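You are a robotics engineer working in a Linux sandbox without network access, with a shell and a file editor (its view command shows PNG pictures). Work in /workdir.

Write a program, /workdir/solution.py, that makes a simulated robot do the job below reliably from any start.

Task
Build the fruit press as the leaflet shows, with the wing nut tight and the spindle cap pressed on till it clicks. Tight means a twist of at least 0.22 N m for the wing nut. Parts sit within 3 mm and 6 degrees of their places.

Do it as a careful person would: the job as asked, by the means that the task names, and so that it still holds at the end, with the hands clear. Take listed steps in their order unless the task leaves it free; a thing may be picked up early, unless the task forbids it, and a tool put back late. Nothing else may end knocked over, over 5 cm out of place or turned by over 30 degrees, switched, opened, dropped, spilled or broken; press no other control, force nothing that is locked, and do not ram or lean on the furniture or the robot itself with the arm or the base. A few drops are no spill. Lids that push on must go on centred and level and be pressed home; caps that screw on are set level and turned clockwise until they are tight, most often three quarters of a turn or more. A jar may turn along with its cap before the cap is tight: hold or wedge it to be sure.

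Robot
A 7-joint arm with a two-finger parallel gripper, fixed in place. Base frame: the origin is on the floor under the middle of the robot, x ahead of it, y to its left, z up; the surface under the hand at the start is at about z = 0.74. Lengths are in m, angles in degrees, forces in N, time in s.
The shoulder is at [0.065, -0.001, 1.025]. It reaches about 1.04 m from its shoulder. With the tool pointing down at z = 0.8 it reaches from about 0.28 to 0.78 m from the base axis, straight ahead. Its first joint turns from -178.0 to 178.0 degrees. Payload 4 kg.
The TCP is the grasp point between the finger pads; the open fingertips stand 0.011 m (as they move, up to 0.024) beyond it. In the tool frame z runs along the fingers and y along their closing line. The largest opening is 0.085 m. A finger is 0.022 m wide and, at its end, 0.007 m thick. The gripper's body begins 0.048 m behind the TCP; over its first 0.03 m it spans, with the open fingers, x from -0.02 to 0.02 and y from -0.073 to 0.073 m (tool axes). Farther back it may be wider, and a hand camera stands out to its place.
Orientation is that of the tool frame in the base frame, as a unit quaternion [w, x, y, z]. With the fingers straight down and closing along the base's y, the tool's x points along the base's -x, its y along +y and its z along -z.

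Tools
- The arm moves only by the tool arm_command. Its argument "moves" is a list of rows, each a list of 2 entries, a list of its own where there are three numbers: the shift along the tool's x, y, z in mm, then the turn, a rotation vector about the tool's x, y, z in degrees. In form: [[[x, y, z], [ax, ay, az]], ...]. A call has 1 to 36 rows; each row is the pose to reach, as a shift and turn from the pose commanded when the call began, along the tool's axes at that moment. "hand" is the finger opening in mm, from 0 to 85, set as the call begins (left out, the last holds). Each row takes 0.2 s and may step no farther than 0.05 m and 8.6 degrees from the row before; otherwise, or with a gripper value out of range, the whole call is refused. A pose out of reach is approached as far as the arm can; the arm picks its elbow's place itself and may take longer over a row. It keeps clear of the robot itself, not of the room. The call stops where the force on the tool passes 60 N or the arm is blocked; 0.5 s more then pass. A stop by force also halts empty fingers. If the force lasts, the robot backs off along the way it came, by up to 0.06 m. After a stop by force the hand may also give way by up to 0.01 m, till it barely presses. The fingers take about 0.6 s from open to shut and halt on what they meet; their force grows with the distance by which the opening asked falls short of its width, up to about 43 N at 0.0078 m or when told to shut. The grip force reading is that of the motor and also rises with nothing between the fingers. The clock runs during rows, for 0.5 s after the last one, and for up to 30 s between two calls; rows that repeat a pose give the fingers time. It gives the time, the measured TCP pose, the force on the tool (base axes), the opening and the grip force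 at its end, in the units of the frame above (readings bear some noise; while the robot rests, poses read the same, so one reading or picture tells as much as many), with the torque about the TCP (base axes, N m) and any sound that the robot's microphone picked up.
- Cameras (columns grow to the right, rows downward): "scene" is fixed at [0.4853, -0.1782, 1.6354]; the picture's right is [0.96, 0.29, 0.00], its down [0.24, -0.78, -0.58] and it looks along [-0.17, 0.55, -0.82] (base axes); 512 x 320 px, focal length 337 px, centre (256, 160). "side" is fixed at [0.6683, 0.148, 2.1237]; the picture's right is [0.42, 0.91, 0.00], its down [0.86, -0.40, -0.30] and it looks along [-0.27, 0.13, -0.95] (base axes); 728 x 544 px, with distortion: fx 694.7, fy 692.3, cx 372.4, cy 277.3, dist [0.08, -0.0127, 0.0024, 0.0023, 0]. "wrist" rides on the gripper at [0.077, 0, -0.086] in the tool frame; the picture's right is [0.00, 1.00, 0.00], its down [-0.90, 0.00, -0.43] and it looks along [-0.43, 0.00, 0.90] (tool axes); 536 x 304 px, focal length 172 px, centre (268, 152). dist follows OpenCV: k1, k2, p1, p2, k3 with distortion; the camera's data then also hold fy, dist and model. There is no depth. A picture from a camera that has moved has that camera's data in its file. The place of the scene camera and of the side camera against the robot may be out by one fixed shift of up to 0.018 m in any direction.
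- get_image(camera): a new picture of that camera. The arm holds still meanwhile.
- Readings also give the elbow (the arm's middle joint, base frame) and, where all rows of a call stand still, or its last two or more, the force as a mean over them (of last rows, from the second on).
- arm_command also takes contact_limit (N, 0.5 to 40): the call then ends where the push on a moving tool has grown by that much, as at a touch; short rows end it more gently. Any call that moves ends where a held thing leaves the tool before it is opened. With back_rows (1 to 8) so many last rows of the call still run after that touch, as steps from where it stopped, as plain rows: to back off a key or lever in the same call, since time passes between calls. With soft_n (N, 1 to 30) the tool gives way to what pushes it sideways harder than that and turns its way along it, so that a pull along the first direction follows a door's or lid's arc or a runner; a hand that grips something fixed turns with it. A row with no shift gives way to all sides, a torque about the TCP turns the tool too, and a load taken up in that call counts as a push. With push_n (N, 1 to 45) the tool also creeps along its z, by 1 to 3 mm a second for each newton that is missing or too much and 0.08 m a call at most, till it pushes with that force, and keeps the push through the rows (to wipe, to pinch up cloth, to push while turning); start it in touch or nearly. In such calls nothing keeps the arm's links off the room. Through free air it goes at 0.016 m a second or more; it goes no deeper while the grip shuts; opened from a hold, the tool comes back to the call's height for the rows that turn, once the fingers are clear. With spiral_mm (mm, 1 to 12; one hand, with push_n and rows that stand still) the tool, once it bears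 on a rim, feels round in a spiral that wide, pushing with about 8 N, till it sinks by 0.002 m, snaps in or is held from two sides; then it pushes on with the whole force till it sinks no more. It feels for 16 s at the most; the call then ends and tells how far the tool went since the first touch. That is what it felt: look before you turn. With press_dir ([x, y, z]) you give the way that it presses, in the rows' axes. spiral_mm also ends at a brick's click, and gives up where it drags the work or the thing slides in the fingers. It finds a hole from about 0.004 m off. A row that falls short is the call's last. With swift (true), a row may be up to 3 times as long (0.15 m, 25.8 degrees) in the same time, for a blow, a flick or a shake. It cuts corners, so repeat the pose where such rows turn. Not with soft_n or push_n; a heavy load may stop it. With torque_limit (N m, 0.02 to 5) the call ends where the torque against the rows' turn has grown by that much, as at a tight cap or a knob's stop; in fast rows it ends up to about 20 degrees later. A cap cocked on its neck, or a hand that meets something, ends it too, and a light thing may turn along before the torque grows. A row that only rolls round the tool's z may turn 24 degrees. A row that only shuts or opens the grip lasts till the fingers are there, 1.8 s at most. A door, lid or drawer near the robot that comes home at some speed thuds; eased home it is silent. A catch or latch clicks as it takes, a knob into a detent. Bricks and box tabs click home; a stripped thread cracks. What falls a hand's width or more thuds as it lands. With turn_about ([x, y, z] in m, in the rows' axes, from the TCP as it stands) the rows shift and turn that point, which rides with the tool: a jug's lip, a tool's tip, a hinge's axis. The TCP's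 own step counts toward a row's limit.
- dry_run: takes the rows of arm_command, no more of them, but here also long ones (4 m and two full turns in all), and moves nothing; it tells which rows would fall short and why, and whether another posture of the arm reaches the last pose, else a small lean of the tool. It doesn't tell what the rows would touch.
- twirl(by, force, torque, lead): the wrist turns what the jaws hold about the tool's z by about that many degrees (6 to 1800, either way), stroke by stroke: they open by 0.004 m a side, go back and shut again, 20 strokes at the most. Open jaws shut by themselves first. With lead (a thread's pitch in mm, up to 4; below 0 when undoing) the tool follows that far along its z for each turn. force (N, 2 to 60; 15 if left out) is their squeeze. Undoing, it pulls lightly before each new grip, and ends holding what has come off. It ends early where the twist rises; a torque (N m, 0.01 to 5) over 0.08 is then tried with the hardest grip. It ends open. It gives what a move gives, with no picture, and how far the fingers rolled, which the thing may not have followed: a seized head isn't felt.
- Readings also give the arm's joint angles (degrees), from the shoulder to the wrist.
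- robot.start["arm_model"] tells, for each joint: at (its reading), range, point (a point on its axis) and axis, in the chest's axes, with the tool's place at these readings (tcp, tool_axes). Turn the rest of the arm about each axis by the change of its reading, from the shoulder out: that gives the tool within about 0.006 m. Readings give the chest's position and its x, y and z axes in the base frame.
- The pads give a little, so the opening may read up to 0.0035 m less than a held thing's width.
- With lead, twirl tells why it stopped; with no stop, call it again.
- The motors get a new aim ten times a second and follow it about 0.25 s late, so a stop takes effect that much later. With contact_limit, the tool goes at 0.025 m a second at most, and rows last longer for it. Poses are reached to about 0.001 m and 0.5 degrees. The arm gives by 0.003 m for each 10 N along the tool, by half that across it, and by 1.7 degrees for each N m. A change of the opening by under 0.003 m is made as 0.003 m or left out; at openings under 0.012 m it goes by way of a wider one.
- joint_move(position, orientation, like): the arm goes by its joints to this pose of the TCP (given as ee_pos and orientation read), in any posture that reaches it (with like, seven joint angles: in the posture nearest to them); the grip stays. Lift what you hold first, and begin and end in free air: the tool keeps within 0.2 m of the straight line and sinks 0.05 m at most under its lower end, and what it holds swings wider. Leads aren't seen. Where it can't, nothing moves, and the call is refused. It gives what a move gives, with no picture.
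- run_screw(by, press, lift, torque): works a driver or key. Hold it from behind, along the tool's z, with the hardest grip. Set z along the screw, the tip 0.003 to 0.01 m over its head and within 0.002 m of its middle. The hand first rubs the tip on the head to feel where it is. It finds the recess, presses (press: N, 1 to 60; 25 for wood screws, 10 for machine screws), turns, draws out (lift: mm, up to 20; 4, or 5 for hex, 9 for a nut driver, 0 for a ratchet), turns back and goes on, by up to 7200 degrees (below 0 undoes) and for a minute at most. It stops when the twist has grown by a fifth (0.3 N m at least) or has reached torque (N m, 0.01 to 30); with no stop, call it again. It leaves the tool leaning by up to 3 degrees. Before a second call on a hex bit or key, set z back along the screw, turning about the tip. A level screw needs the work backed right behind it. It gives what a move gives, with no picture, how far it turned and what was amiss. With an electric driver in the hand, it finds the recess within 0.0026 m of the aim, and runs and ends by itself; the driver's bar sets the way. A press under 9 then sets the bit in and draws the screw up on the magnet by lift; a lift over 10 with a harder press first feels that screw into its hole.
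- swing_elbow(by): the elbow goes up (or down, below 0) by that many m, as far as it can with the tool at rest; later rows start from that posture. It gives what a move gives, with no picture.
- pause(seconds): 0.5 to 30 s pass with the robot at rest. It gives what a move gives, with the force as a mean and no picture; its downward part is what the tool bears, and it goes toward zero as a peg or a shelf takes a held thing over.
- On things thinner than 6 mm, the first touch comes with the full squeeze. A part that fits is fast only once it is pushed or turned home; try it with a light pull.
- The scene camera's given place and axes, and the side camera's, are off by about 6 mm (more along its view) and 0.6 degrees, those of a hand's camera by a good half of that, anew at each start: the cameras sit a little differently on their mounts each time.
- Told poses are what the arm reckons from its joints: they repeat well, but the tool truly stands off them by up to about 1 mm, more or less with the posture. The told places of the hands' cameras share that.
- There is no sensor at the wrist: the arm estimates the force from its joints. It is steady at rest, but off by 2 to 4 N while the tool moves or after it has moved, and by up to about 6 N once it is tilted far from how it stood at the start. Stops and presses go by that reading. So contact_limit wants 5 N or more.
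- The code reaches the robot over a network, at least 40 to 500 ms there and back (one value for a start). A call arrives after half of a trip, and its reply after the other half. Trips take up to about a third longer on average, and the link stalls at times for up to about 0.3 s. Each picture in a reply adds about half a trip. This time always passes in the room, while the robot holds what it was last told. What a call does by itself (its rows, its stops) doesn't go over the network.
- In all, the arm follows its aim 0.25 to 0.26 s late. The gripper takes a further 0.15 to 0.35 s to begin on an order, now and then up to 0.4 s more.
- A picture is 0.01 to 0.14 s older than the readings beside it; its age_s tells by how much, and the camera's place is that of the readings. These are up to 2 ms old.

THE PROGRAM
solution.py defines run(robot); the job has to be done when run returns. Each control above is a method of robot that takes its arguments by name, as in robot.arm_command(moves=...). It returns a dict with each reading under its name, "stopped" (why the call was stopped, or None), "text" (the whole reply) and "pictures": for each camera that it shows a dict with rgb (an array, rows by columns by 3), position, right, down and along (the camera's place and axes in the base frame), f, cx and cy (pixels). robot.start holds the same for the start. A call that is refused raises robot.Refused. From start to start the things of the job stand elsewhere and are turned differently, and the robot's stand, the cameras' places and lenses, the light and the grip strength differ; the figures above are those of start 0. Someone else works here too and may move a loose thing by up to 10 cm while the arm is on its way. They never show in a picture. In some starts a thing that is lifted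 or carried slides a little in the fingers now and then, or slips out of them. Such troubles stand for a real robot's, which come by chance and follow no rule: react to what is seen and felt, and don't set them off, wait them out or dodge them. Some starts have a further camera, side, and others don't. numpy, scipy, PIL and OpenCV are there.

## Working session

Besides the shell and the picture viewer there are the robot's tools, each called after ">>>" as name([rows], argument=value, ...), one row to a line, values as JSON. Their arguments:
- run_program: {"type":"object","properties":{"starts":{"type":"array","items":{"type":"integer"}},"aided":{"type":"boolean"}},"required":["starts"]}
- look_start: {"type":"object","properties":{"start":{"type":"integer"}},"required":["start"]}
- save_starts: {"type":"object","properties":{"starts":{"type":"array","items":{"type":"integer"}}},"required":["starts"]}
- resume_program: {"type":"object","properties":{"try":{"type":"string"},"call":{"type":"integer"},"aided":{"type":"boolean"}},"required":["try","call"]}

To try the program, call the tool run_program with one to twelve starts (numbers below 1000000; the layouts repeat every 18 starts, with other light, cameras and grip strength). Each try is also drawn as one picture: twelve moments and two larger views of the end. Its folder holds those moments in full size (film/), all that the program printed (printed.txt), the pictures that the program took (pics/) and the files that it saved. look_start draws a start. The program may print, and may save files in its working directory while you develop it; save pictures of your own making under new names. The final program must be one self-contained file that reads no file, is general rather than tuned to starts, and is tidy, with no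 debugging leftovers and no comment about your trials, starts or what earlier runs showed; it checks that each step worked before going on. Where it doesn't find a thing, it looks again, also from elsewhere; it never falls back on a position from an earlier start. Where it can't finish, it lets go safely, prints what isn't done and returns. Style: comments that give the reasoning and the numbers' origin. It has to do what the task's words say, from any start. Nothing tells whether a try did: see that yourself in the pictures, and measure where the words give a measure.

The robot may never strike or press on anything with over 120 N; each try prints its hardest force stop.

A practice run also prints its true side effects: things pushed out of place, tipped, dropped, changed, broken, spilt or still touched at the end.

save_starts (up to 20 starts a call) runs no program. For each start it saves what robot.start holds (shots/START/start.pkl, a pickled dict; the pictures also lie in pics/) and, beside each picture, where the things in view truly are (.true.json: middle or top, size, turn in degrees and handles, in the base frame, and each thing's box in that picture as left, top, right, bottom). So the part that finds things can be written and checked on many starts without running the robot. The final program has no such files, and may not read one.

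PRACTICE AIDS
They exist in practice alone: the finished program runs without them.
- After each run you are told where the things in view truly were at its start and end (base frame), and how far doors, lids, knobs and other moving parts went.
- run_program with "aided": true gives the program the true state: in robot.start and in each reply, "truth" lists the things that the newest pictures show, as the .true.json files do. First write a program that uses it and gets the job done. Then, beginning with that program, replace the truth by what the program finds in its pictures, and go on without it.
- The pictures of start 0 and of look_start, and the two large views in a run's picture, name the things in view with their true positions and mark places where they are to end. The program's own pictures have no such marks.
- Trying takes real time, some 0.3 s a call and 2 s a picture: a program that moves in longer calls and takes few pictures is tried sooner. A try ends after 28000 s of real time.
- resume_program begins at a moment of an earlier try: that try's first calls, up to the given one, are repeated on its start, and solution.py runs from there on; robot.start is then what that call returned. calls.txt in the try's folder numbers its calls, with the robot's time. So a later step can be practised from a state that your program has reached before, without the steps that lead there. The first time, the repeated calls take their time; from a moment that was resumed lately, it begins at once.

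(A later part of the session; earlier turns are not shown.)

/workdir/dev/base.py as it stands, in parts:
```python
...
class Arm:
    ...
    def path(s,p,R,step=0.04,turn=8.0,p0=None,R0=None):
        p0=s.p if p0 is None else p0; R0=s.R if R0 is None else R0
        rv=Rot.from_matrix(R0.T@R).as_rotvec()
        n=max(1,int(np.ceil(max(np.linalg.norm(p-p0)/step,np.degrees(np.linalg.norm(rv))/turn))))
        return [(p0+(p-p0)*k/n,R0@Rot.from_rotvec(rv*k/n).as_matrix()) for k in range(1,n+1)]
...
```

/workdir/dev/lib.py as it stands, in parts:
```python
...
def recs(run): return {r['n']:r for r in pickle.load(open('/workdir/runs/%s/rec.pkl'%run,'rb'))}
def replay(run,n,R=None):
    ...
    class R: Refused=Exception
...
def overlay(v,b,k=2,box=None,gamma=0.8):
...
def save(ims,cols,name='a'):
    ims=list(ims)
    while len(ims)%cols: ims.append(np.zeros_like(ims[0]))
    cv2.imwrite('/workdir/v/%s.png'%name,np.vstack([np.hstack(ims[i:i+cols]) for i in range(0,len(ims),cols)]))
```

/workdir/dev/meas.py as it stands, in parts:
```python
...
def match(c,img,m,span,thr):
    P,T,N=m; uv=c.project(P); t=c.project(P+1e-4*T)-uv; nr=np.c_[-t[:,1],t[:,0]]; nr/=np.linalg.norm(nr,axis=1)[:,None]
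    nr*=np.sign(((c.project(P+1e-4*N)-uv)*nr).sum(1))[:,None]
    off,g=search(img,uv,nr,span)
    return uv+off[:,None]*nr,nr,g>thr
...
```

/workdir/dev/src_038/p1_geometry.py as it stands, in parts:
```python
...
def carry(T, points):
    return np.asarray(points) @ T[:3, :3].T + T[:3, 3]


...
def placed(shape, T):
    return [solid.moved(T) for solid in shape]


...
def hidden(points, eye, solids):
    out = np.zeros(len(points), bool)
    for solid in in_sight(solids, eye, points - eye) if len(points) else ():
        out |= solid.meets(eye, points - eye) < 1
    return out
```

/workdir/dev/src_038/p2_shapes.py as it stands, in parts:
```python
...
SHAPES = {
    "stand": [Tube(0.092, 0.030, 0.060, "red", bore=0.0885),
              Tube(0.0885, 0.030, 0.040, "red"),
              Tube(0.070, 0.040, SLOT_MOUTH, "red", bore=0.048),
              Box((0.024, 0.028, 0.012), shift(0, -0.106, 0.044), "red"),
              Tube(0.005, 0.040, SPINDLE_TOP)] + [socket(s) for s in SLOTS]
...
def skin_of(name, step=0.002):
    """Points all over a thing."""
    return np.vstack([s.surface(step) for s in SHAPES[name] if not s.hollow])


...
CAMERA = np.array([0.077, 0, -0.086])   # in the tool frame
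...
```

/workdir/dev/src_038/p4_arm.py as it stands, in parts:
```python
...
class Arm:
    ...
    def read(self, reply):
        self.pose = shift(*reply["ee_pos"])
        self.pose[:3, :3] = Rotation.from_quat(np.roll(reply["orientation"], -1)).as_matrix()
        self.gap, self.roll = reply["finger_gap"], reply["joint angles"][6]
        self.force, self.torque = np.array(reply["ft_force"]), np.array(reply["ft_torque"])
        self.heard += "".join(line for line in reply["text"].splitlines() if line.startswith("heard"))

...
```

```bash
cd /workdir/dev; cat hook.py; cat sh.sh; cat tr.sh; cat t42.py; cat lib.py; cat cfg.py; cat resume.py; cat ed.py
```

```text
# ---- practice logging (not part of the final program)
import pickle as _pickle, time as _time, traceback as _tb
np.set_printoptions(suppress=True, linewidth=220, precision=4)
_S = {"n": 0, "t": 0.0, "truth": None, "rec": [], "depth": 0}
def say(*a):
    with open("log.txt", "a") as f: print("%3d %5.1f" % (_S["n"], _S["t"]), *a, file=f)
def _mm(v): return np.round(1000 * np.asarray(v), 1).tolist()
def _d(A, B): return _mm((inv(A) @ B)[:3, 3]), np.round(turn_between(A, B), 1).tolist()
class _Robot:
    def __init__(s, r): s.r, s.start, s.Refused = r, r.start, r.Refused
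    def __getattr__(s, name):
        def call(**kw):
            out = getattr(s.r, name)(**kw); _S["n"] += 1; _S["t"] = out.get("t", _S["t"]); _S["reply"] = out
            if name == "get_image": _S["truth"] = out.get("truth")
            return out
        return call
def _true(name, near):
    t = _S["truth"]
    if not t: return None
    t = t["things"] if isinstance(t, dict) else t
    t = [x for x in t if x["name"].split()[-1] == name]
    if not t: return None
    x = min(t, key=lambda x: norm(np.array(x["centre"]) - near))
    return x["centre"], x["yaw"], x["tilt"], x["foot_top_z"]
def _wrap(cls, name, after):
    if not hasattr(cls, name): return
    old = getattr(cls, name)
    def new(self, *a, **k):
        before = after(self, None, *a, first=True, **k)
        out = old(self, *a, **k)
        after(self, out, *a, first=False, before=before, **k)
        return out
    setattr(cls, name, new)
_read = Arm.read
def _read2(self, reply):
    _read(self, reply); self.reply = reply
Arm.read = _read2
_send = Arm.send
def _send2(self, poses, opening=None, **limits):
    try: return _send(self, poses, opening, **limits)
    finally:
        r = self.reply; extra = [l[:60] for l in r["text"].split("\n") if l.split(":")[0] not in ("t","ee_pos","orientation","ft_force","ft_torque","finger_gap","grasp_force","joint angles","elbow","chest position","chest axes","joints allow a turn about the tool's z of","mean force")]
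        st, b, ro = self.posture(self.pose)
        say("   send", len(poses), opening, limits or "", r["ee_pos"], "err", _mm((self.pose - poses[-1])[:3, 3]), round(norm(turn_between(self.pose, poses[-1])), 1), "F", r["ft_force"], "Tz", r["ft_torque"][2], "gap", r["finger_gap"],
            "d%.3f j6 %.0f/%.0f j7 %.0f/%.0f j3 %.0f" % (st, b, r["joint angles"][5], ro, self.roll, r["joint angles"][2]), extra or "")
Arm.send = _send2
_look = Arm.look
def _look2(self):
    v = _look(self); v.n = _S["n"]; b = _S.get("bench")
    _S["rec"].append(dict(n=v.n, tool=v.tool, gap=v.gap, mount=self.mount, truth=_S["truth"],
        things=[(t.name, t.pose, b.things.index(t.on) if t.on in b.things else None, t is b.held) for t in b.things]))
    _pickle.dump(_S["rec"], open("rec.pkl", "wb"))
    return v
Arm.look = _look2
_fit = fit
def fit(views, shape, T, *a, **k):
    P, share = _fit(views, shape, T, *a, **k); _S["share"] = round(float(share), 2); return P, share
_settle = settle
def settle(*a, **k):
    P, score = _settle(*a, **k); _S["share"] = (_S["share"], round(float(score), 2)); return P, score
def _centre(thing, T): return carry(T, (0, 0, max(s.high[2] for s in thing.shape) / 2))
def _follow(self, out, thing, view, *a, first, before=None, **k):
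    if first: return thing.pose
    say(" follow", thing.name, out, "share", _S["share"], _d(before, thing.pose), np.round(_centre(thing, thing.pose), 4), _true(thing.name, _centre(thing, thing.pose)) or "")
_wrap(Bench, "follow", _follow)
def _held(self, out, view, *a, first, before=None, **k):
    p = self.bench.held
    if first: return p.local
    c = _centre(p, view.tool @ p.local)
    say(" held", p.name, round(out, 2), _d(before, p.local), np.round(c, 4), round(tilt_of(view.tool @ p.local), 1), _true(p.name, c) or "")
_wrap(Builder, "follow_held", _held)
def _pitch(hold): return np.degrees(np.arctan2(-hold.tool[2, 0], -hold.tool[2, 2]))
def _choose(self, out, part, *a, first, before=None, **k):
    if first: return _time.process_time()
    if not out.hold: return say("PLAN", part.name, "none")
    T = part.pose @ out.same @ out.hold.tool
    say("PLAN", part.name, "cost %.1f/%.1f pitch %.0f w %.0f slant %.0f" % (out.cost, out.taking, _pitch(out.hold), 1000 * out.hold.width, 180 - tilt_of(T)), np.round(part.middle, 3),
        "->", out.place.host.name if out.place.host else "bench", np.round(out.place.pose[:3, 3], 3), "tilt %.0f" % tilt_of(out.place.pose @ out.place.tipped), "%.1fs" % (_time.process_time() - before))
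_wrap(Planner, "choose", _choose)
def _again(self, out, thing, *a, first, before=None, **k):
    say("FIND", thing.name, "..." if first else "FOUND", np.round(thing.middle, 4), round(tilt_of(thing.pose)), "" if first else (thing.on.name if thing.on else None, _true(thing.name, thing.middle)))
_wrap(Bench, "find_part", _again)
_wrap(Bench, "find_host", _again)
def _guesses(self, out, part, views, near, reach, *a, first, before=None, **k):
    if first: return _time.process_time()
    say(" guesses", reach, [v.n for v in views], np.round(near, 3), [(round(float(s), 2), np.round(carry(T, middle_of(part.name)), 3).tolist(), round(tilt_of(T)), h.name if h else None) for s, T, h in out[:2]], "%.0fs" % (_time.process_time() - before))
_wrap(Bench, "guesses", _guesses)
_init = Stuck.__init__
def _init2(self, *a):
    say("TROUBLE", type(self).__name__, *a); _init(self, *a)
Stuck.__init__ = _init2
def _lower(self, out, part, place, first, before=None):
    if not first: say(" lowered", part.name, "short %.1f" % (1000 * (part.pose - place.pose @ place.tipped)[2, 3]))
_wrap(Builder, "lower", _lower)
def _out(self, out, part, first, before=None):
    if not first and out.any(): say("WAYOUT", out)
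_wrap(Planner, "way_out", _out)
def _seated(self, out, part, *a, first, before=None, **k):
    if not first and part.on is self.bench.stand and _S.get(id(part)) is not part.local:
        _S[id(part)] = part.local; say("SEATED" if out else "UNSEATED", part.name, _d(a[0], part.local))
_wrap(Builder, "is_seated", _seated)
def _dragging(self, out, part, first, before=None):
    if first: return _time.process_time()
    say("DRAGPLAN", part.name, round(out[0], 1), "" if out[1] is None else (round(180 - tilt_of(out[1])), out[1][:3, 3], out[2]), "%.1fs" % (_time.process_time() - before))
_wrap(Planner, "pushing", _dragging)
_wrap(Builder, "push", lambda self, out, part, *a, first, before=None: first and say("DRAG", part.name))
_wrap(Builder, "uncover", lambda self, out, part, *a, first, before=None: first and say("UNCOVER", part.name))
def _survey(self, out, first, before=None):
    if first: _S["bench"] = self
    else: say("SURVEY", np.round(self.arm.mount * [1e3, 1e3, 1e3, 1, 1, 1], 2), [(t.name, np.round(t.pose[:2, 3], 3).tolist()) for t in self.things if t.name != "stave"])
_wrap(Bench, "survey", _survey)
_run = run
def run(robot):
    try: _run(_Robot(robot)); print("t %.0f" % _S["t"])
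    except Exception: say(_tb.format_exc()); print(_tb.format_exc()[-600:])
    say("END")
#!/bin/bash
# sh.sh run [pattern] [from] [to]: very compact log
awk -v a=${3:-0} -v b=${4:-99999} '$1>=a && $1<=b' /workdir/runs/$1/log.txt | grep -E "${2:-DROP|PLAN|TROUBLE|FOUND|WAYOUT|UNSEATED|RESULT|DRAG|UNCOVER|Error|File}" | grep -v "Slipped dropped" | sed -E "s/^ *([0-9]+) +[0-9.]+/\1/; s/ d0\.[0-9]+ j6.*j3 -?[0-9]+//; s/\{'contact_limit': ([0-9.]+)\}/CL\1/; s/, / /g; s/None/-/g; s/\b0\././g; s/ +/ /g; s/array//g; s/FIND //; s/(guesses[^(]*\([^)]*\)).*/\1/" | cut -c1-${W:-150}
#!/bin/bash
# tr.sh NNN: troubles and final twist of a batch
cd /workdir; for d in runs/$1_start*; do s=$(basename $d); echo "== $s Tz $(grep -B8 'SEATED nut' $d/log.txt | grep 'send 3 None' | tail -1 | grep -o 'Tz [-0-9.]*') snap $(grep -c snap $d/log.txt)"; dev/sh.sh $s "TROUBLE|FOUND|WAYOUT|UNSEATED|DRAG|UNCOVER|Error|File|crack" | grep -v " send " | cut -c1-90; done
from lib import *
def crops(run,ns,p,w=50,k=3.5):
    R=recs(run); ims=[]
    for n in ns:
        v,b=replay(run,n,R); uv=v.project(np.array(p)).astype(int)
        x0,y0=np.clip(uv-w,0,(536-2*w,304-2*w)); ims.append(cv2.resize((255*(v.rgb[y0:y0+2*w,x0:x0+2*w,::-1]/255.)**0.7).astype(np.uint8),(350,350),interpolation=cv2.INTER_CUBIC))
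    return ims
if __name__=='__main__':
    ims=[]
    for a in sys.argv[2:]:
        ns,p,w=a.split(':'); ims+=crops(sys.argv[1],eval(ns),eval(p),int(w))
    save(ims,4)
import sys,glob,json,time,pickle,os
import numpy as np, cv2
for f in sorted(glob.glob('/workdir/src/p[0-9]*.py')): exec(compile(open(f).read(),f,'exec'),globals())
np.set_printoptions(suppress=True,linewidth=200,precision=4)
CAM_IN_TOOL=None
def loadview(f,mount=np.zeros(6),gap=0.085):
    p=json.load(open(f[:-4]+'.json')); p['rgb']=cv2.imread(f)[...,::-1].copy()
    C=shift(*p['position']); C[:3,:3]=Rotation.from_matrix(np.array([p['right'],p['down'],p['along']]).T).as_matrix()
    M=shift(0.077,0,-0.086); a=np.radians(25.6); M[:3,:3]=np.array([[0,1,0],[-np.cos(a),0,-np.sin(a)],[-np.sin(a),0,np.cos(a)]]).T
    v=View(p,C@inv(M),gap,mount); v.name=f; return v
def truth(k):
    out={}
    for cam in('side','scene','wrist'):
        for t in json.load(open('/workdir/shots/%d/pics/000_%s.true.json'%(k%18,cam)))['things']:
            n={'press stand':'stand','drain disc':'disc','pressing plate':'plate','basket hoop':'hoop','pressing block':'block','thrust collar':'collar','oak stave':'stave'}[t['name']]
            T=shift(t['centre'][0],t['centre'][1],t['foot_top_z'][0])@spin(Z,t['yaw']+(90 if n=='stave' else 0))
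            if n=='stand': T=T@shift(0,0.013,0)
            if not any(apart(T,o)<0.005 for o in out.setdefault(n,[])): out[n].append(T)
    return out
def draw(v,P,k=4,pad=12,col=(0,255,0),gamma=0.8,P2=None):
    uv=v.project(P); x0,y0=np.maximum(uv.min(0)-pad,0).astype(int); x1,y1=(uv.max(0)+pad).astype(int)
    im=cv2.resize((255*(v.rgb[y0:y1,x0:x1,::-1]/255.)**gamma).astype(np.uint8),None,fx=k,fy=k,interpolation=cv2.INTER_CUBIC)
    for u,w in (uv-[x0,y0]+.5)*k-.5: cv2.circle(im,(int(round(u)),int(round(w))),1,col,-1)
    if P2 is not None:
        for u,w in (v.project(P2)-[x0,y0]+.5)*k-.5: cv2.circle(im,(int(round(u)),int(round(w))),1,(255,0,0),-1)
    return im
def drawfit(v,shape,T,around=(),size=400,text=''):
    P=v.edges(placed(shape,T),list(around))[0]
    if len(P)<2: return np.zeros((size,size,3),np.uint8)
    uv=v.project(P); k=size/((uv.max(0)-uv.min(0)).max()+24)
    im=draw(v,P,k); cv2.putText(im,text,(2,14),0,0.5,(255,255,0),1); return im
def sheet(ims,cols,size=400,name='a'):
    out=[]
    for im in ims:
        s=size/max(im.shape[:2])
        if abs(s-1)>0.02: im=cv2.resize(im,None,fx=s,fy=s,interpolation=cv2.INTER_AREA if s<1 else cv2.INTER_CUBIC)
        o=np.zeros((size,size,3),np.uint8); im=im[:size,:size]; o[:im.shape[0],:im.shape[1]]=im; out.append(o)
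    while len(out)%cols: out.append(np.zeros_like(out[0]))
    cv2.imwrite('/workdir/v/%s.png'%name,np.vstack([np.hstack(out[i:i+cols]) for i in range(0,len(out),cols)]))
def wrist(run): return sorted(glob.glob('/workdir/runs/%s/pics/*_wrist.png'%run),key=lambda f:int(os.path.basename(f).split('_')[0]))
def recs(run): return {r['n']:r for r in pickle.load(open('/workdir/runs/%s/rec.pkl'%run,'rb'))}
def replay(run,n,R=None):
    R=R or recs(run); r=R[n]; f=wrist(run)[-len(R):][list(R).index(n)]
    p=json.load(open(f[:-4]+'.json')); p['rgb']=cv2.imread(f)[...,::-1].copy()
    later=[x['mount'] for x in R.values() if x['mount'].any()]
    v=View(p,r['tool'],r['gap'],later[0] if later else r['mount']); v.name=f; v.truth=r['truth']
    b=Bench(fakearm(run,v)); b.things=[Thing(t[0],t[1]) for t in r['things']]
    for t,x in zip(b.things,r['things']):
        if x[2] is not None: t.put(x[1],b.things[x[2]])
        if x[3]: t.put(x[1],b.arm)
        if t.name=='stand': b.stand=t
    b.ground=np.vstack([carry(t[1],skin_of(t[0],0.02)) for t in next(x for x in R.values() if len(x['things'])>20)['things']]) if any(len(x['things'])>20 for x in R.values()) else b.ground
    return v,b
def fakearm(run,v=None):
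    class R: Refused=Exception
    k=int(str(run).split('start')[-1])%18
    r=R(); r.start=pickle.load(open('/workdir/shots/%d/start.pkl'%k,'rb')); a=Arm(r)
    if v is not None: a.pose=a.aim=v.tool; a.gap=v.gap; a.roll=a.posture(v.tool)[2]
    return a
def overlay(v,b,k=2,box=None,gamma=0.8):
    S=b.solids()+(placed(b.held.shape,v.tool@b.held.local) if b.held else [])
    im=cv2.resize((255*(v.rgb[...,::-1]/255.)**gamma).astype(np.uint8),None,fx=k,fy=k,interpolation=cv2.INTER_CUBIC)
    for t in b.things:
        sh=placed(t.shape,v.tool@t.local if t is b.held else t.pose)
        P=v.edges(sh,S)[0]
        for u,w in (v.project(P)+.5)*k-.5: cv2.circle(im,(int(round(u)),int(round(w))),1 if k>2 else 0,(255,255,0) if t is b.held else (0,255,0),-1)
    if box: im=im[box[1]*k:box[3]*k,box[0]*k:box[2]*k]
    return im
def save(ims,cols,name='a'):
    ims=list(ims)
    while len(ims)%cols: ims.append(np.zeros_like(ims[0]))
    cv2.imwrite('/workdir/v/%s.png'%name,np.vstack([np.hstack(ims[i:i+cols]) for i in range(0,len(ims),cols)]))

_DROPS, _SEED, _CAP, _NEAR = {"collar": 2, "nut": 0, "cap": 2}, 11, 480, (0.025, 0.05)


# ---- practice: resume from an earlier state and let parts fall again and again
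import random as _random
_D = {"left": 0, "res": []}
def _drop_in(arm, part, r):
    old = arm.send
    def send(rows, opening=None, **k):
        del arm.send
        rows = [P for A, B in zip([arm.aim] + rows, rows) for P in straight(A, B, 0.02)]
        d = [norm((P - _S["bench"].stand.pose)[:2, 3]) for P in rows]
        n = r.choice([k + 1 for k in range(len(rows) - 1) if _NEAR[0] < d[k] < _NEAR[1]] or [max(1, len(rows) // 2)])
        old(rows[:n]); old([rows[n - 1]] * 2, arm.gap + 0.012); say("DROP", part.name, np.round(part.middle, 3), "row", n, len(rows))
        raise Slipped("dropped")
    arm.send = send
class _Over(Exception): pass
_lower0 = Builder.lower
def _lower_drop(self, part, place):
    if place.host is self.bench.stand and part is _D["part"]:
        if _D["n0"]: say("RESULT ok", part.name, _S["n"] - _D["n0"]); _D["res"].append(part.name + "+"); _D["n0"] = 0
        if _D["left"] > 0:
            _D["left"] -= 1; _D["n0"] = _S["n"]; part.attempts, part.finds = 0, []
            _drop_in(self.arm, part, _D["r"])
    return _lower0(self, part, place)
Builder.lower = _lower_drop
_look3 = Arm.look
def _look4(self):
    if _S["n"] > _CAP: raise _Over
    return _look3(self)
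Arm.look = _look4
def _resumed(robot):
    s = min(_STATES, key=lambda s: norm(s["tool"][:3, 3] - robot.start["ee_pos"]))
    robot.start = dict(robot.start); robot.start.setdefault("arm_model", s["model"]); robot.start.setdefault("chest position", s["chest"])
    B = Builder(robot); b = _S["bench"] = B.bench; B.arm.mount = s["mount"]; _D["r"] = _random.Random(_SEED + int(s["tool"][0, 3] * 1e6))
    b.things = [Thing(t[0], t[1]) for t in s["things"]]
    for t, x in zip(b.things, s["things"]):
        if x[2] is not None: t.put(x[1], b.things[x[2]])
    b.stand = b.named("stand")[0]; b.ground = np.vstack([carry(t[1], skin_of(t[0], 0.02)) for t in s["first"]])
    if s.get('lost'): b.named(s['lost'])[0].lost = True
    try:
        for name, kind in PARTS.items():
            if name == "stave":
                on = [next((t for t in b.named(name) if t.on is b.stand and apart(t.local, slot) < 0.005), None) for slot in SLOTS]
                free = [t for t in b.named(name) if t not in on]
                jobs = [(t or free.pop(int(np.argmin([apart(f.pose, b.stand.pose) for f in free]))), slot) for t, slot in zip(on, SLOTS)]
            else: jobs = [(b.named(name)[0], shift(z=kind.low))]
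            for part, seat in jobs:
                B.jobs.append((part, seat))
                if part.on is b.stand: part.local = seat @ spin(Z, bearing(part.local[:3, 0]) * (name != "stave"))
                if B.is_seated(part, seat): continue
                if name not in _DROPS: return
                _D.update(part=part, left=_DROPS[name], n0=0)
                try: B.catch_up()
                except Stuck as e:
                    say("RESULT FAILED", name, _S["n"] - _D["n0"], e); _D["res"].append(name + "-"); B.leave(); b.knocks = 0; B.jobs.pop()
                    if part.lost: b.things.remove(part)
                    if name not in ("stave", "collar"): return
    except _Over: say("RESULT CAPPED")
    finally: print(*_D["res"])
def _run(robot): _resumed(robot)
def sub(f,a,b):
    f='/workdir/'+f; s=open(f).read(); assert s.count(a)==1,(f,a,s.count(a)); open(f,'w').write(s.replace(a,b))
def cut(f,a,b,new):
    f='/workdir/'+f; s=open(f).read(); i=s.index(a); j=s.index(b,i) if b else len(s); open(f,'w').write(s[:i]+new+s[j:])
```

```bash
cd /workdir/dev; W=210 ./sh.sh 039_start5009 "." 108 160; python3 t42.py 039_start5009 "(118,120,122,126):(0.507,0.582,0.82):100"
```

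```text
108 send 6 - CL9 [.5393 .5751 .8868] err [.3 .1 2.4] .3 F [1.8 -.1 3.6] Tz -.09 gap .0221 
108 lowered stave short -.6
109 send 1 .024100000000000003 [.5392 .5749 .8846] err [.2 -.1 .2] .3 F [1.6 1.1 .4] Tz -.07 gap .0235 
110 send 3 - [.5395 .5747 .9181] err [.4 -.3 -.3] .3 F [1.0 1.2 -.7] Tz -.16 gap .0235 
111 follow stand True share .79 ([.1 -.0 .0] [-.0 .0 .0]) [.4985 .5245 .8476] 
111 follow stave True share .78 ([-.0 .1 .0] [.0 .0 .0]) [.5347 .5698 .8296] 
111 SEATED stave ([-.0 .1 .0] [.0 .0 .0])
111 PLAN stave cost 3.5/.6 pitch 10 w 22 slant 10 [.269 .596 .794] -> stand [.507 .582 .782] tilt 0 .4s
112 send 13 .036 [.2644 .5909 .8841] err [-.1 -.5 -1.4] .3 F [2.1 1.8 .6] Tz -.1 gap .0356 
113 follow rack True share .82 ([.4 .1 .0] [.0 .0 .0]) [.285 .6119 .751 ] 
113 follow stave True share .82 ([.1 .1 .0] [.0 -.0 .0]) [.2694 .5965 .7935] 
114 send 8 - CL9 [.2652 .5921 .8509] err [.5 .3 .2] .2 F [2.4 -.1 1.2] Tz -.09 gap .0356 
115 send 1 0 [.265 .5922 .8511] err [.3 .4 .4] .3 F [2.1 .0 .5] Tz -.09 gap .0221 
116 send 2 - [.2651 .592 .875] err [.4 .2 .3] .4 F [.7 -.1 -.7] Tz -.09 gap .0221 
117 send 31 - [.5086 .5874 .9112] err [.4 -.5 .0] .3 F [1.7 -1.5 -1.0] Tz .06 gap .0221 
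118 held stave .27 ([-7.7 .1 -11.5] [-.0 5.0 -.0]) [.5069 .5776 .842 ] 5.2 
118 follow stand True share .61 ([.8 -.0 .0] [.0 -.0 -.1]) [.498 .5239 .8476] 
119 send 1 - [.5074 .5848 .9235] err [-.1 .0 .1] .3 F [-.1 .7 .0] Tz -.04 gap .0221 
120 held stave .53 ([-9.9 -.8 -6.7] [-.2 5.7 .0]) [.5062 .5762 .8467] 5.5 
120 follow stand True share .64 ([.3 .1 .0] [-.0 .0 .0]) [.4979 .5236 .8476] 
121 send 1 - [.5073 .582 .9306] err [.5 -.2 -.3] .3 F [.4 1.4 .2] Tz .0 gap .0221 
122 held stave .48 ([.5 .1 -.1] [.1 -.2 -.0]) [.5075 .5808 .8533] .2 
122 follow stand True share .66 ([.2 .1 .0] [-.0 .0 .1]) [.4979 .5234 .8476] 
123 send 6 - CL9 [.5063 .5827 .9042] err [-.0 .9 .3] .0 F [1.3 .4 2.0] Tz .06 gap .0221 
123 lowered stave short -2.7
124 send 1 .024100000000000003 [.5063 .5826 .9041] err [-.0 .8 .2] .0 F [1.3 .5 2.0] Tz .06 gap .0235 
125 send 3 - [.506 .5815 .9381] err [-.3 -.3 .2] .1 F [1.9 -.2 1.0] Tz .08 gap .0235 
126 follow stand True share .61 ([-.2 -.1 -.0] [.0 -.0 -.1]) [.498 .5236 .8476] 
126 follow stave False share .74 ([-.0 .0 .0] [.0 .0 .0]) [.5068 .5809 .8296] 
126 TROUBLE Missed the stave is not where it should be
127 send 1 .0295 [.506 .5815 .9379] err [-.3 -.3 -.0] .1 F [1.9 -.1 1.0] Tz .08 gap .0297 
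127 UNSEATED stave ([-.0 .0 -.0] [.0 -.0 -.0])
127 stave ... [.5068 .5809 .8296] 0 
128 send 8 .085 [.5146 .5221 .9999] err [.1 .7 -.1] .2 F [1.3 -.2 .6] Tz .06 gap .0851 
130 send 15 .085 [.5664 .5885 1.0103] err [.1 -.2 .3] .3 F [.7 .1 .0] Tz -.03 gap .0851 
132 send 15 .085 [.4987 .6411 1.0104] err [-.3 .7 .4] .3 F [1.8 -.3 -.2] Tz -.11 gap .0851 
134 send 17 .085 [.447 .5729 1.0001] err [-.3 -.2 .1] .3 F [.3 .1 -1.1] Tz -.07 gap .0851 
135 follow stand True share .71 ([-.6 -.2 -.0] [.0 -.0 -.0]) [.4982 .5241 .8476] 
135 follow stave True share .82 ([.0 -.1 .0] [-.0 .0 -.3]) [.3319 .6583 .7935] 
135 guesses .24 [129 131 133 135] [.507 .581 .74 ] [(.68 [.505 .571 .818] 124 -)
136 send 4 .085 [.4749 .5678 .9877] err [-.7 .3 .1] .4 F [-.9 .8 -1.4] Tz .0 gap .0851 
138 send 18 .085 [.5016 .6013 .928] err [-.1 .3 .4] .2 F [1.6 -.7 1.4] Tz -.13 gap .0851 
140 send 16 .085 [.535 .575 .9573] err [-.2 .1 -.3] .3 F [.6 .6 .1] Tz -.13 gap .0851 
142 send 16 .085 [.5087 .5416 .9379] err [-.4 .2 .3] .3 F [.8 -.3 .5] Tz -.05 gap .0851 
143 guesses .09 [137 139 141 143] [.505 .571 .818] [(.69 [.505 .571 .818] 57 -)
143 stave FOUND [.5054 .5706 .8181] 57 (- -)
143 PLAN stave cost 24.6/23.6 pitch -18 w 22 slant 39 [.505 .571 .818] -> rack [.269 .596 .746] tilt 0 4.5s
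143 TROUBLE Buried the hand cannot get at the stave
143 UNCOVER stave
143 PLAN stave cost 9.5/8.4 pitch -10 w 22 slant 10 [.534 .569 .83 ] -> rack [.588 .259 .746] tilt 0 .3s
144 send 24 .026000000000000002 [.5384 .5749 .9223] err [-.2 .3 -.2] .3 F [-.5 .3 .7] Tz -.16 gap .0263 
145 follow stand True share .77 ([-.5 .1 -.0] [-.0 .0 .1]) [.4986 .5245 .8476] 
145 follow stave True share .9 ([.1 -.0 .0] [.0 -.0 -.0]) [.5348 .5698 .8296] 
146 send 9 - CL9 [.5391 .5744 .8867] err [.1 -.6 -.1] .3 F [-.2 -.3 .6] Tz -.06 gap .0263 
147 send 1 0 [.5391 .5745 .8872] err [.1 -.5 .4] .4 F [-.4 .1 1.2] Tz -.07 gap .0221 
148 send 2 - [.539 .5745 .9102] err [.1 -.6 -.6] .4 F [2.1 .4 .5] Tz .03 gap .0221 
149 send 18 - [.5917 .2629 .8785] err [-.0 -.6 1.4] .4 F [1.3 -.9 .5] Tz -.07 gap .0221 
150 held stave .77 ([.2 .5 -1.8] [.3 .0 -.0]) [.5877 .2581 .8191] .2 
150 follow rack True share .89 ([.2 .4 .0] [.0 .0 -.0]) [.6299 .3096 .751 ] 
151 send 6 - CL9 [.5922 .2652 .854] err [.6 1.1 4.1] .2 F [-.9 -.3 7.4] Tz -.04 gap .0221 
151 lowered stave short 1.1
152 send 1 .034100000000000005 [.5919 .2651 .854] err [.3 1.0 4.1] .0 F [.3 .5 .0] Tz -.02 gap .0336 
153 send 3 - [.5917 .2647 .8856] err [.3 .5 -.3] .0 F [.6 .5 .5] Tz -.02 gap .0336 
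153 PLAN stave cost 26.7/25.6 pitch 18 w 22 slant 39 [.505 .571 .818] -> rack [.269 .596 .746] tilt 0 4.7s
153 TROUBLE Buried the hand cannot get at the stave
153 UNCOVER stave
153 PLAN stave cost 9.3/8.2 pitch 10 w 22 slant 10 [.553 .546 .83 ] -> rack [.269 .596 .746] tilt 0 .3s
154 send 23 .026000000000000002 [.5605 .549 .9229] err [1.8 .8 .4] .2 F [1.4 -1.5 .7] Tz -.09 gap .0255 
155 follow stand True share .61 ([.8 -.5 .0] [.0 -.0 -.2]) [.4976 .5242 .8476] 
155 follow stave False share .6 ([.0 .0 .0] [.0 .0 .0]) [.5517 .5453 .8296] 
155 TROUBLE Missed the stave is not where it should be
156 send 1 .0315 [.5605 .5489 .9232] err [1.8 .7 .7] .3 F [1.5 -1.5 .7] Tz -.08 gap .0316 
156 stave ... [.5517 .5453 .8296] 0 
157 send 7 .085 [.4935 .5432 1.0008] err [1.8 1.0 .8] .5 F [1.7 1.0 -.9] Tz -.03 gap .0851 
159 send 15 .085 [.5506 .6052 1.011] err [2.0 -.0 1.0] .3 F [1.8 .0 .2] Tz .03 gap .0851 
```

View /workdir/v/a.png

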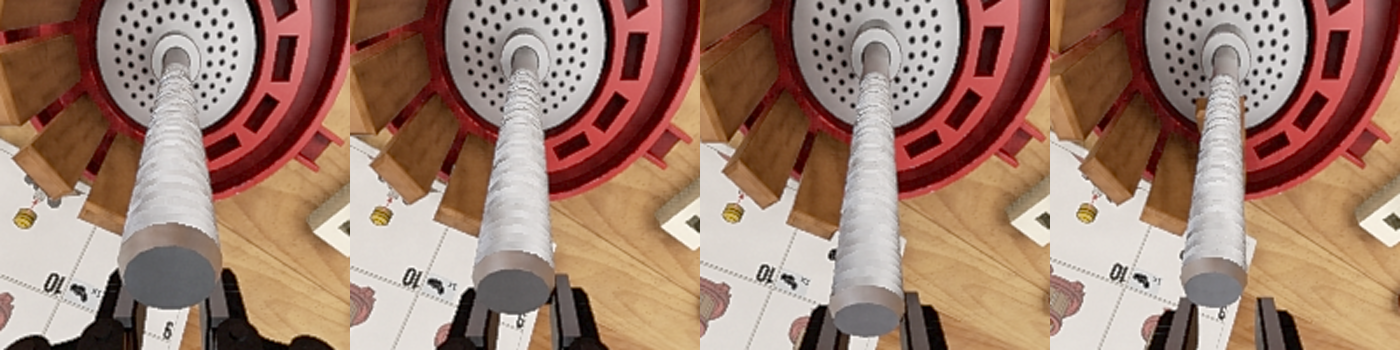

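```bash
cd /workdir/dev; cat > t51.py <<'E'
from lib import *
import re
for run in sorted(glob.glob('/workdir/runs/029_*')+glob.glob('/workdir/runs/039_*')):
    name=os.path.basename(run); R=recs(name); out=[]
    L=open(run+'/log.txt').read().split('\n')
    for l in L:
        m=re.match(r'\s*(\d+)\s+\S+\s+held stave (\S+) \(\[(.*?)\], \[(.*?)\]',l)
        if not m: continue
        n=int(m[1]); r=R[n]
        held=[t for t in r['things'] if t[3]][0]; st=[t for t in r['things'] if t[0]=='stand'][0]
        eye=carry(r['tool'],CAMERA); sk=carry(held[1],skin_of('stave',0.004)); sk=sk[sk[:,2]<sk[:,2].max()-0.02]
        h=hidden(sk,eye,placed(SHAPES['stand'],st[1])).mean()
        d=norm((eye-st[1][:3,3])[:2])
        if h>0.05 or float(m[2])<0.55: out.append('%d h%.2f s%s d%.0f dz%s'%(n,h,m[2],d*1000,m[3].split(',')[2]))
    print(name,out)
E
python3 t51.py
```

```text
029_start112 []
029_start113 ['118 h1.00 s0.52 d28 dz 0.3']
029_start114 []
029_start115 []
029_start116 []
029_start117 []
029_start118 []
029_start119 ['71 h0.00 s0.54 d12 dz 1.4', '148 h0.00 s0.52 d146 dz -1.0']
029_start120 []
029_start121 []
029_start122 []
029_start123 []
039_start5004 []
039_start5005 []
039_start5006 []
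039_start5007 []
039_start5008 []
039_start5009 ['118 h1.00 s0.27 d27 dz -11.5', '120 h1.00 s0.53 d35 dz -6.7', '122 h0.85 s0.48 d43 dz -0.1', '387 h0.97 s0.28 d33 dz -1.1', '390 h0.91 s0.43 d32 dz 0.3', '477 h1.00 s0.33 d26 dz 0.5', '480 h0.82 s0.23 d26 dz -8.3', '482 h0.88 s0.56 d39 dz 8.0', '484 h0.78 s0.5 d51 dz 0.6', '486 h0.94 s0.51 d42 dz 0.1']
039_start5016 []
039_start5017 []
039_start5018 []
039_start5019 []
039_start5020 []
039_start5021 []/workdir/dev/t51.py:12: RuntimeWarning: Mean of empty slice.
  h=hidden(sk,eye,placed(SHAPES['stand'],st[1])).mean()
numpy/_core/_methods.py:144: RuntimeWarning: invalid value encountered in scalar divide
  ret = ret.dtype.type(ret / rcount)
```

```bash
cd /workdir/dev; W=150 ./sh.sh 039_start5009 "PLAN|TROUBLE|FOUND|follow stave False|UNCOVER|DRAG" 153 400; cat > t52.py <<'E'
from lib import *
run=sys.argv[1]; R=recs(run); ims=[]
for n in eval(sys.argv[2]):
    v,b=replay(run,n,R); im=overlay(v,b,k=1); cv2.putText(im,str(n),(2,14),0,0.5,(255,255,0),1); ims.append(im)
save(ims,int(sys.argv[3]) if len(sys.argv)>3 else 3)
E
python3 t52.py 039_start5009 "(155,184,203,280,300,320)"
```

```text
153 PLAN stave cost 26.7/25.6 pitch 18 w 22 slant 39 [.505 .571 .818] -> rack [.269 .596 .746] tilt 0 4.7s
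153 TROUBLE Buried the hand cannot get at the stave
153 UNCOVER stave
153 PLAN stave cost 9.3/8.2 pitch 10 w 22 slant 10 [.553 .546 .83 ] -> rack [.269 .596 .746] tilt 0 .3s
155 follow stave False share .6 ([.0 .0 .0] [.0 .0 .0]) [.5517 .5453 .8296] 
155 TROUBLE Missed the stave is not where it should be
172 stave FOUND [.5518 .5455 .8296] 0 ('stand' -)
172 PLAN stave cost 5.4/4.4 pitch 10 w 22 slant 10 [.552 .546 .83 ] -> rack [.269 .596 .746] tilt 0 .3s
182 PLAN stave cost 25.8/24.5 pitch 18 w 22 slant 39 [.506 .571 .818] -> rack [.559 .225 .746] tilt 0 3.9s
182 TROUBLE Buried the hand cannot get at the stave
182 UNCOVER stave
182 PLAN stave cost 6.9/5.8 pitch 10 w 22 slant 10 [.555 .516 .83 ] -> rack [.559 .225 .746] tilt 0 .4s
184 follow stave False share .66 ([.0 .0 .0] [.0 .0 .0]) [.5554 .5157 .8296] 
184 TROUBLE Missed the stave is not where it should be
201 stave FOUND [.5555 .5152 .8296] 0 ('stand' -)
201 PLAN stave cost 8.9/7.8 pitch 10 w 22 slant 10 [.555 .515 .83 ] -> rack [.559 .225 .746] tilt 0 .3s
203 follow stave False share .61 ([.0 -.0 .0] [.0 .0 .0]) [.5552 .5155 .8296] 
203 TROUBLE Missed the stave is not where it should be
220 stave FOUND [.5555 .5151 .8296] 0 ('stand' -)
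220 PLAN stave cost 8.7/7.5 pitch 10 w 22 slant 10 [.556 .515 .83 ] -> rack [.559 .225 .746] tilt 0 .3s
222 follow stave False share .7 ([-.0 .0 -.0] [.0 .0 .0]) [.5554 .5153 .8296] 
222 TROUBLE Missed the stave is not where it should be
239 stave FOUND [.5553 .5152 .8296] 0 ('stand' -)
239 PLAN stave cost 9.3/8.2 pitch 10 w 22 slant 10 [.555 .515 .83 ] -> rack [.559 .225 .746] tilt 0 .3s
241 follow stave False share .69 ([.0 -.0 .0] [.0 .0 .0]) [.555 .5157 .8296] 
241 TROUBLE Missed the stave is not where it should be
258 stave FOUND [.5556 .5151 .8296] 0 ('stand' -)
258 PLAN stave cost 8.6/7.3 pitch -5 w 22 slant 5 [.556 .515 .83 ] -> rack [.559 .225 .746] tilt 0 .4s
268 PLAN stave cost 25.9/23.3 pitch -18 w 22 slant 39 [.505 .571 .818] -> rack [.616 .293 .746] tilt 0 4.3s
268 TROUBLE Buried the hand cannot get at the stave
268 UNCOVER stave
268 PLAN stave cost 7.7/5.5 pitch 0 w 22 slant 0 [.544 .488 .83 ] -> rack [.616 .293 .746] tilt 0 .6s
278 PLAN stave cost 8.7/4.6 pitch -14 w 22 slant 43 [.505 .571 .818] -> rack [.644 .326 .746] tilt 0 4.3s
280 follow stave False share (.46 .23) ([.0 -.0 .0] [.0 .0 .0]) [.5054 .5706 .8181] 
280 TROUBLE Missed the stave is not where it should be
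298 stave FOUND [.5055 .5706 .8177] 56 (- -)
298 PLAN stave cost 11.8/7.7 pitch -10 w 22 slant 46 [.505 .571 .818] -> rack [.644 .326 .746] tilt 0 3.7s
300 follow stave False share (.0 .0) ([.0 .0 .0] [.0 .0 .0]) [.5055 .5706 .8177] 
300 TROUBLE Missed the stave is not where it should be
318 stave FOUND [.5053 .5735 .8146] 59 (- -)
318 PLAN stave cost 8.1/4.1 pitch -14 w 22 slant 45 [.505 .573 .815] -> rack [.644 .326 .746] tilt 0 4.5s
320 follow stave False share (.0 .0) ([.0 .0 .0] [.0 .0 .0]) [.5053 .5735 .8146] 
320 TROUBLE Missed the stave is not where it should be
338 stave FOUND [.5055 .5707 .8177] 56 (- -)
338 PLAN stave cost 14.7/10.6 pitch -10 w 22 slant 46 [.506 .571 .818] -> rack [.644 .326 .746] tilt 0 3.8s
338 DRAGPLAN stave 40 .0s
340 follow stave False share (.0 .0) ([.0 .0 -.0] [.0 .0 .0]) [.5055 .5707 .8177] 
340 TROUBLE Missed the stave is not where it should be
358 stave FOUND [.5604 .5934 .751 ] 90 (- -)
358 PLAN stave cost 2.0/.0 pitch 0 w 22 slant 0 [.616 .293 .794] -> stand [.543 .488 .782] tilt 0 .4s
369 PLAN stave cost 3.4/.3 pitch -5 w 22 slant 5 [.559 .225 .794] -> stand [.556 .515 .782] tilt 0 .4s
380 PLAN stave cost 3.8/.8 pitch 14 w 22 slant 14 [.269 .596 .794] -> stand [.553 .545 .782] tilt 0 .4s
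395 PLAN stave cost 4.1/.6 pitch -10 w 22 slant 10 [.587 .259 .794] -> stand [.534 .569 .782] tilt 0 .3s
```

View /workdir/v/a.png

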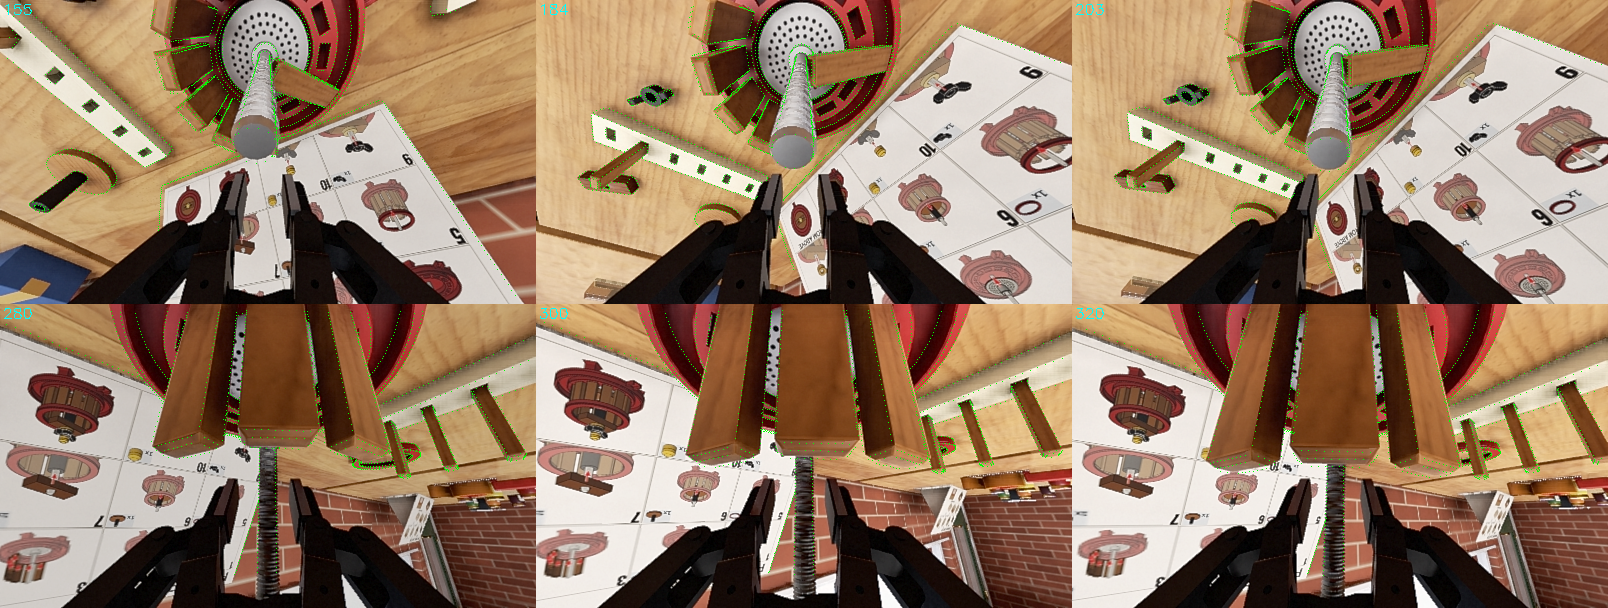

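```bash
cd /workdir; for p in disc stave hoop plate block collar nut cap; do echo -n "$p: "; cat runs/029_*/log.txt runs/039_*/log.txt | grep "lowered $p" | awk '{print $NF}' | sort -n | python3 -c "
import sys,numpy as np
a=np.array([float(x) for x in sys.stdin]); print(len(a),np.percentile(a,[0,2,10,25,50,75,90,98,100]).round(1))"; done; cat runs/029_*/log.txt runs/039_*/log.txt | grep -B1 "lowered" | grep -B1 "short -[2-9]" | cut -c1-170 | head -40
```

```text
disc: 24 [-0.7 -0.7 -0.6 -0.3 -0.2  0.   0.2  0.4  0.4]
stave: 309 [-3.5 -1.3 -0.6 -0.3  0.   0.4  0.7  2.4  4. ]
hoop: 23 [-2.7 -2.2 -0.1  0.3  0.7  1.   1.2  2.3  3.1]
plate: 23 [-0.6 -0.5 -0.4 -0.1  0.   0.2  0.3  0.4  0.4]
block: 23 [-1.6 -1.5 -1.2 -1.  -0.8 -0.5 -0.3  1.4  2.4]
collar: 23 [-3.5 -2.7 -1.3 -0.8 -0.6 -0.1  0.1  0.2  0.2]
nut: 27 [0.2 0.3 0.4 0.5 0.8 1.1 1.4 1.6 1.7]
cap: 23 [-1.8 -1.6 -1.3 -0.8 -0.7 -0.3 -0.1  0.   0. ]
250 497.6    send 12 None {'contact_limit': 9} [0.496, 0.5218, 0.9374] err [0.0, 0.4, -0.5] 0.0 F [0.1, 0.4, 0.7] Tz 0.18 gap 0.0316 d0.630 j6 57/60 j7 1/-15 j3 -32 
250 497.6  lowered collar short -3.5
--
213 453.0    send 7 None {'contact_limit': 9} [0.3907, 0.4429, 0.8951] err [0.3, -0.5, 0.2] 0.3 F [1.1, 3.3, 0.4] Tz -0.07 gap 0.0147 d0.472 j6 37/32 j7 -91/-78 j3 18 
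213 453.0  lowered hoop short -2.7
--
123 248.7    send 6 None {'contact_limit': 9} [0.5063, 0.5827, 0.9042] err [-0.0, 0.9, 0.3] 0.0 F [1.3, 0.4, 2.0] Tz 0.06 gap 0.0221 d0.662 j6 58/58 j7 -141/-139 j3 5 
123 248.7  lowered stave short -2.7
--
487 1205.0    send 6 None {'contact_limit': 9} [0.508, 0.584, 0.8889] err [1.3, -0.2, 0.8] 0.1 F [0.1, 0.8, 0.1] Tz -0.12 gap 0.0221 d0.659 j6 56/58 j7 -139/-134 j3 12 
487 1205.0  lowered stave short -2.2
--
149 332.2    send 6 None {'contact_limit': 9} [0.4349, 0.4049, 0.8852] err [0.6, 0.7, 0.9] 0.0 F [0.9, 0.4, 3.2] Tz -0.07 gap 0.0221 d0.553 j6 54/55 j7 20/30 j3 15 
149 332.2  lowered stave short -2.1
--
 66 148.0    send 6 None {'contact_limit': 9} [0.4344, 0.4412, 0.8921] err [0.4, 0.5, -0.5] 0.1 F [-0.3, -0.5, -0.4] Tz 0.27 gap 0.0221 d0.602 j6 65/70 j7 -67/-47 j3 38 
 66 148.0  lowered stave short -3.5
```

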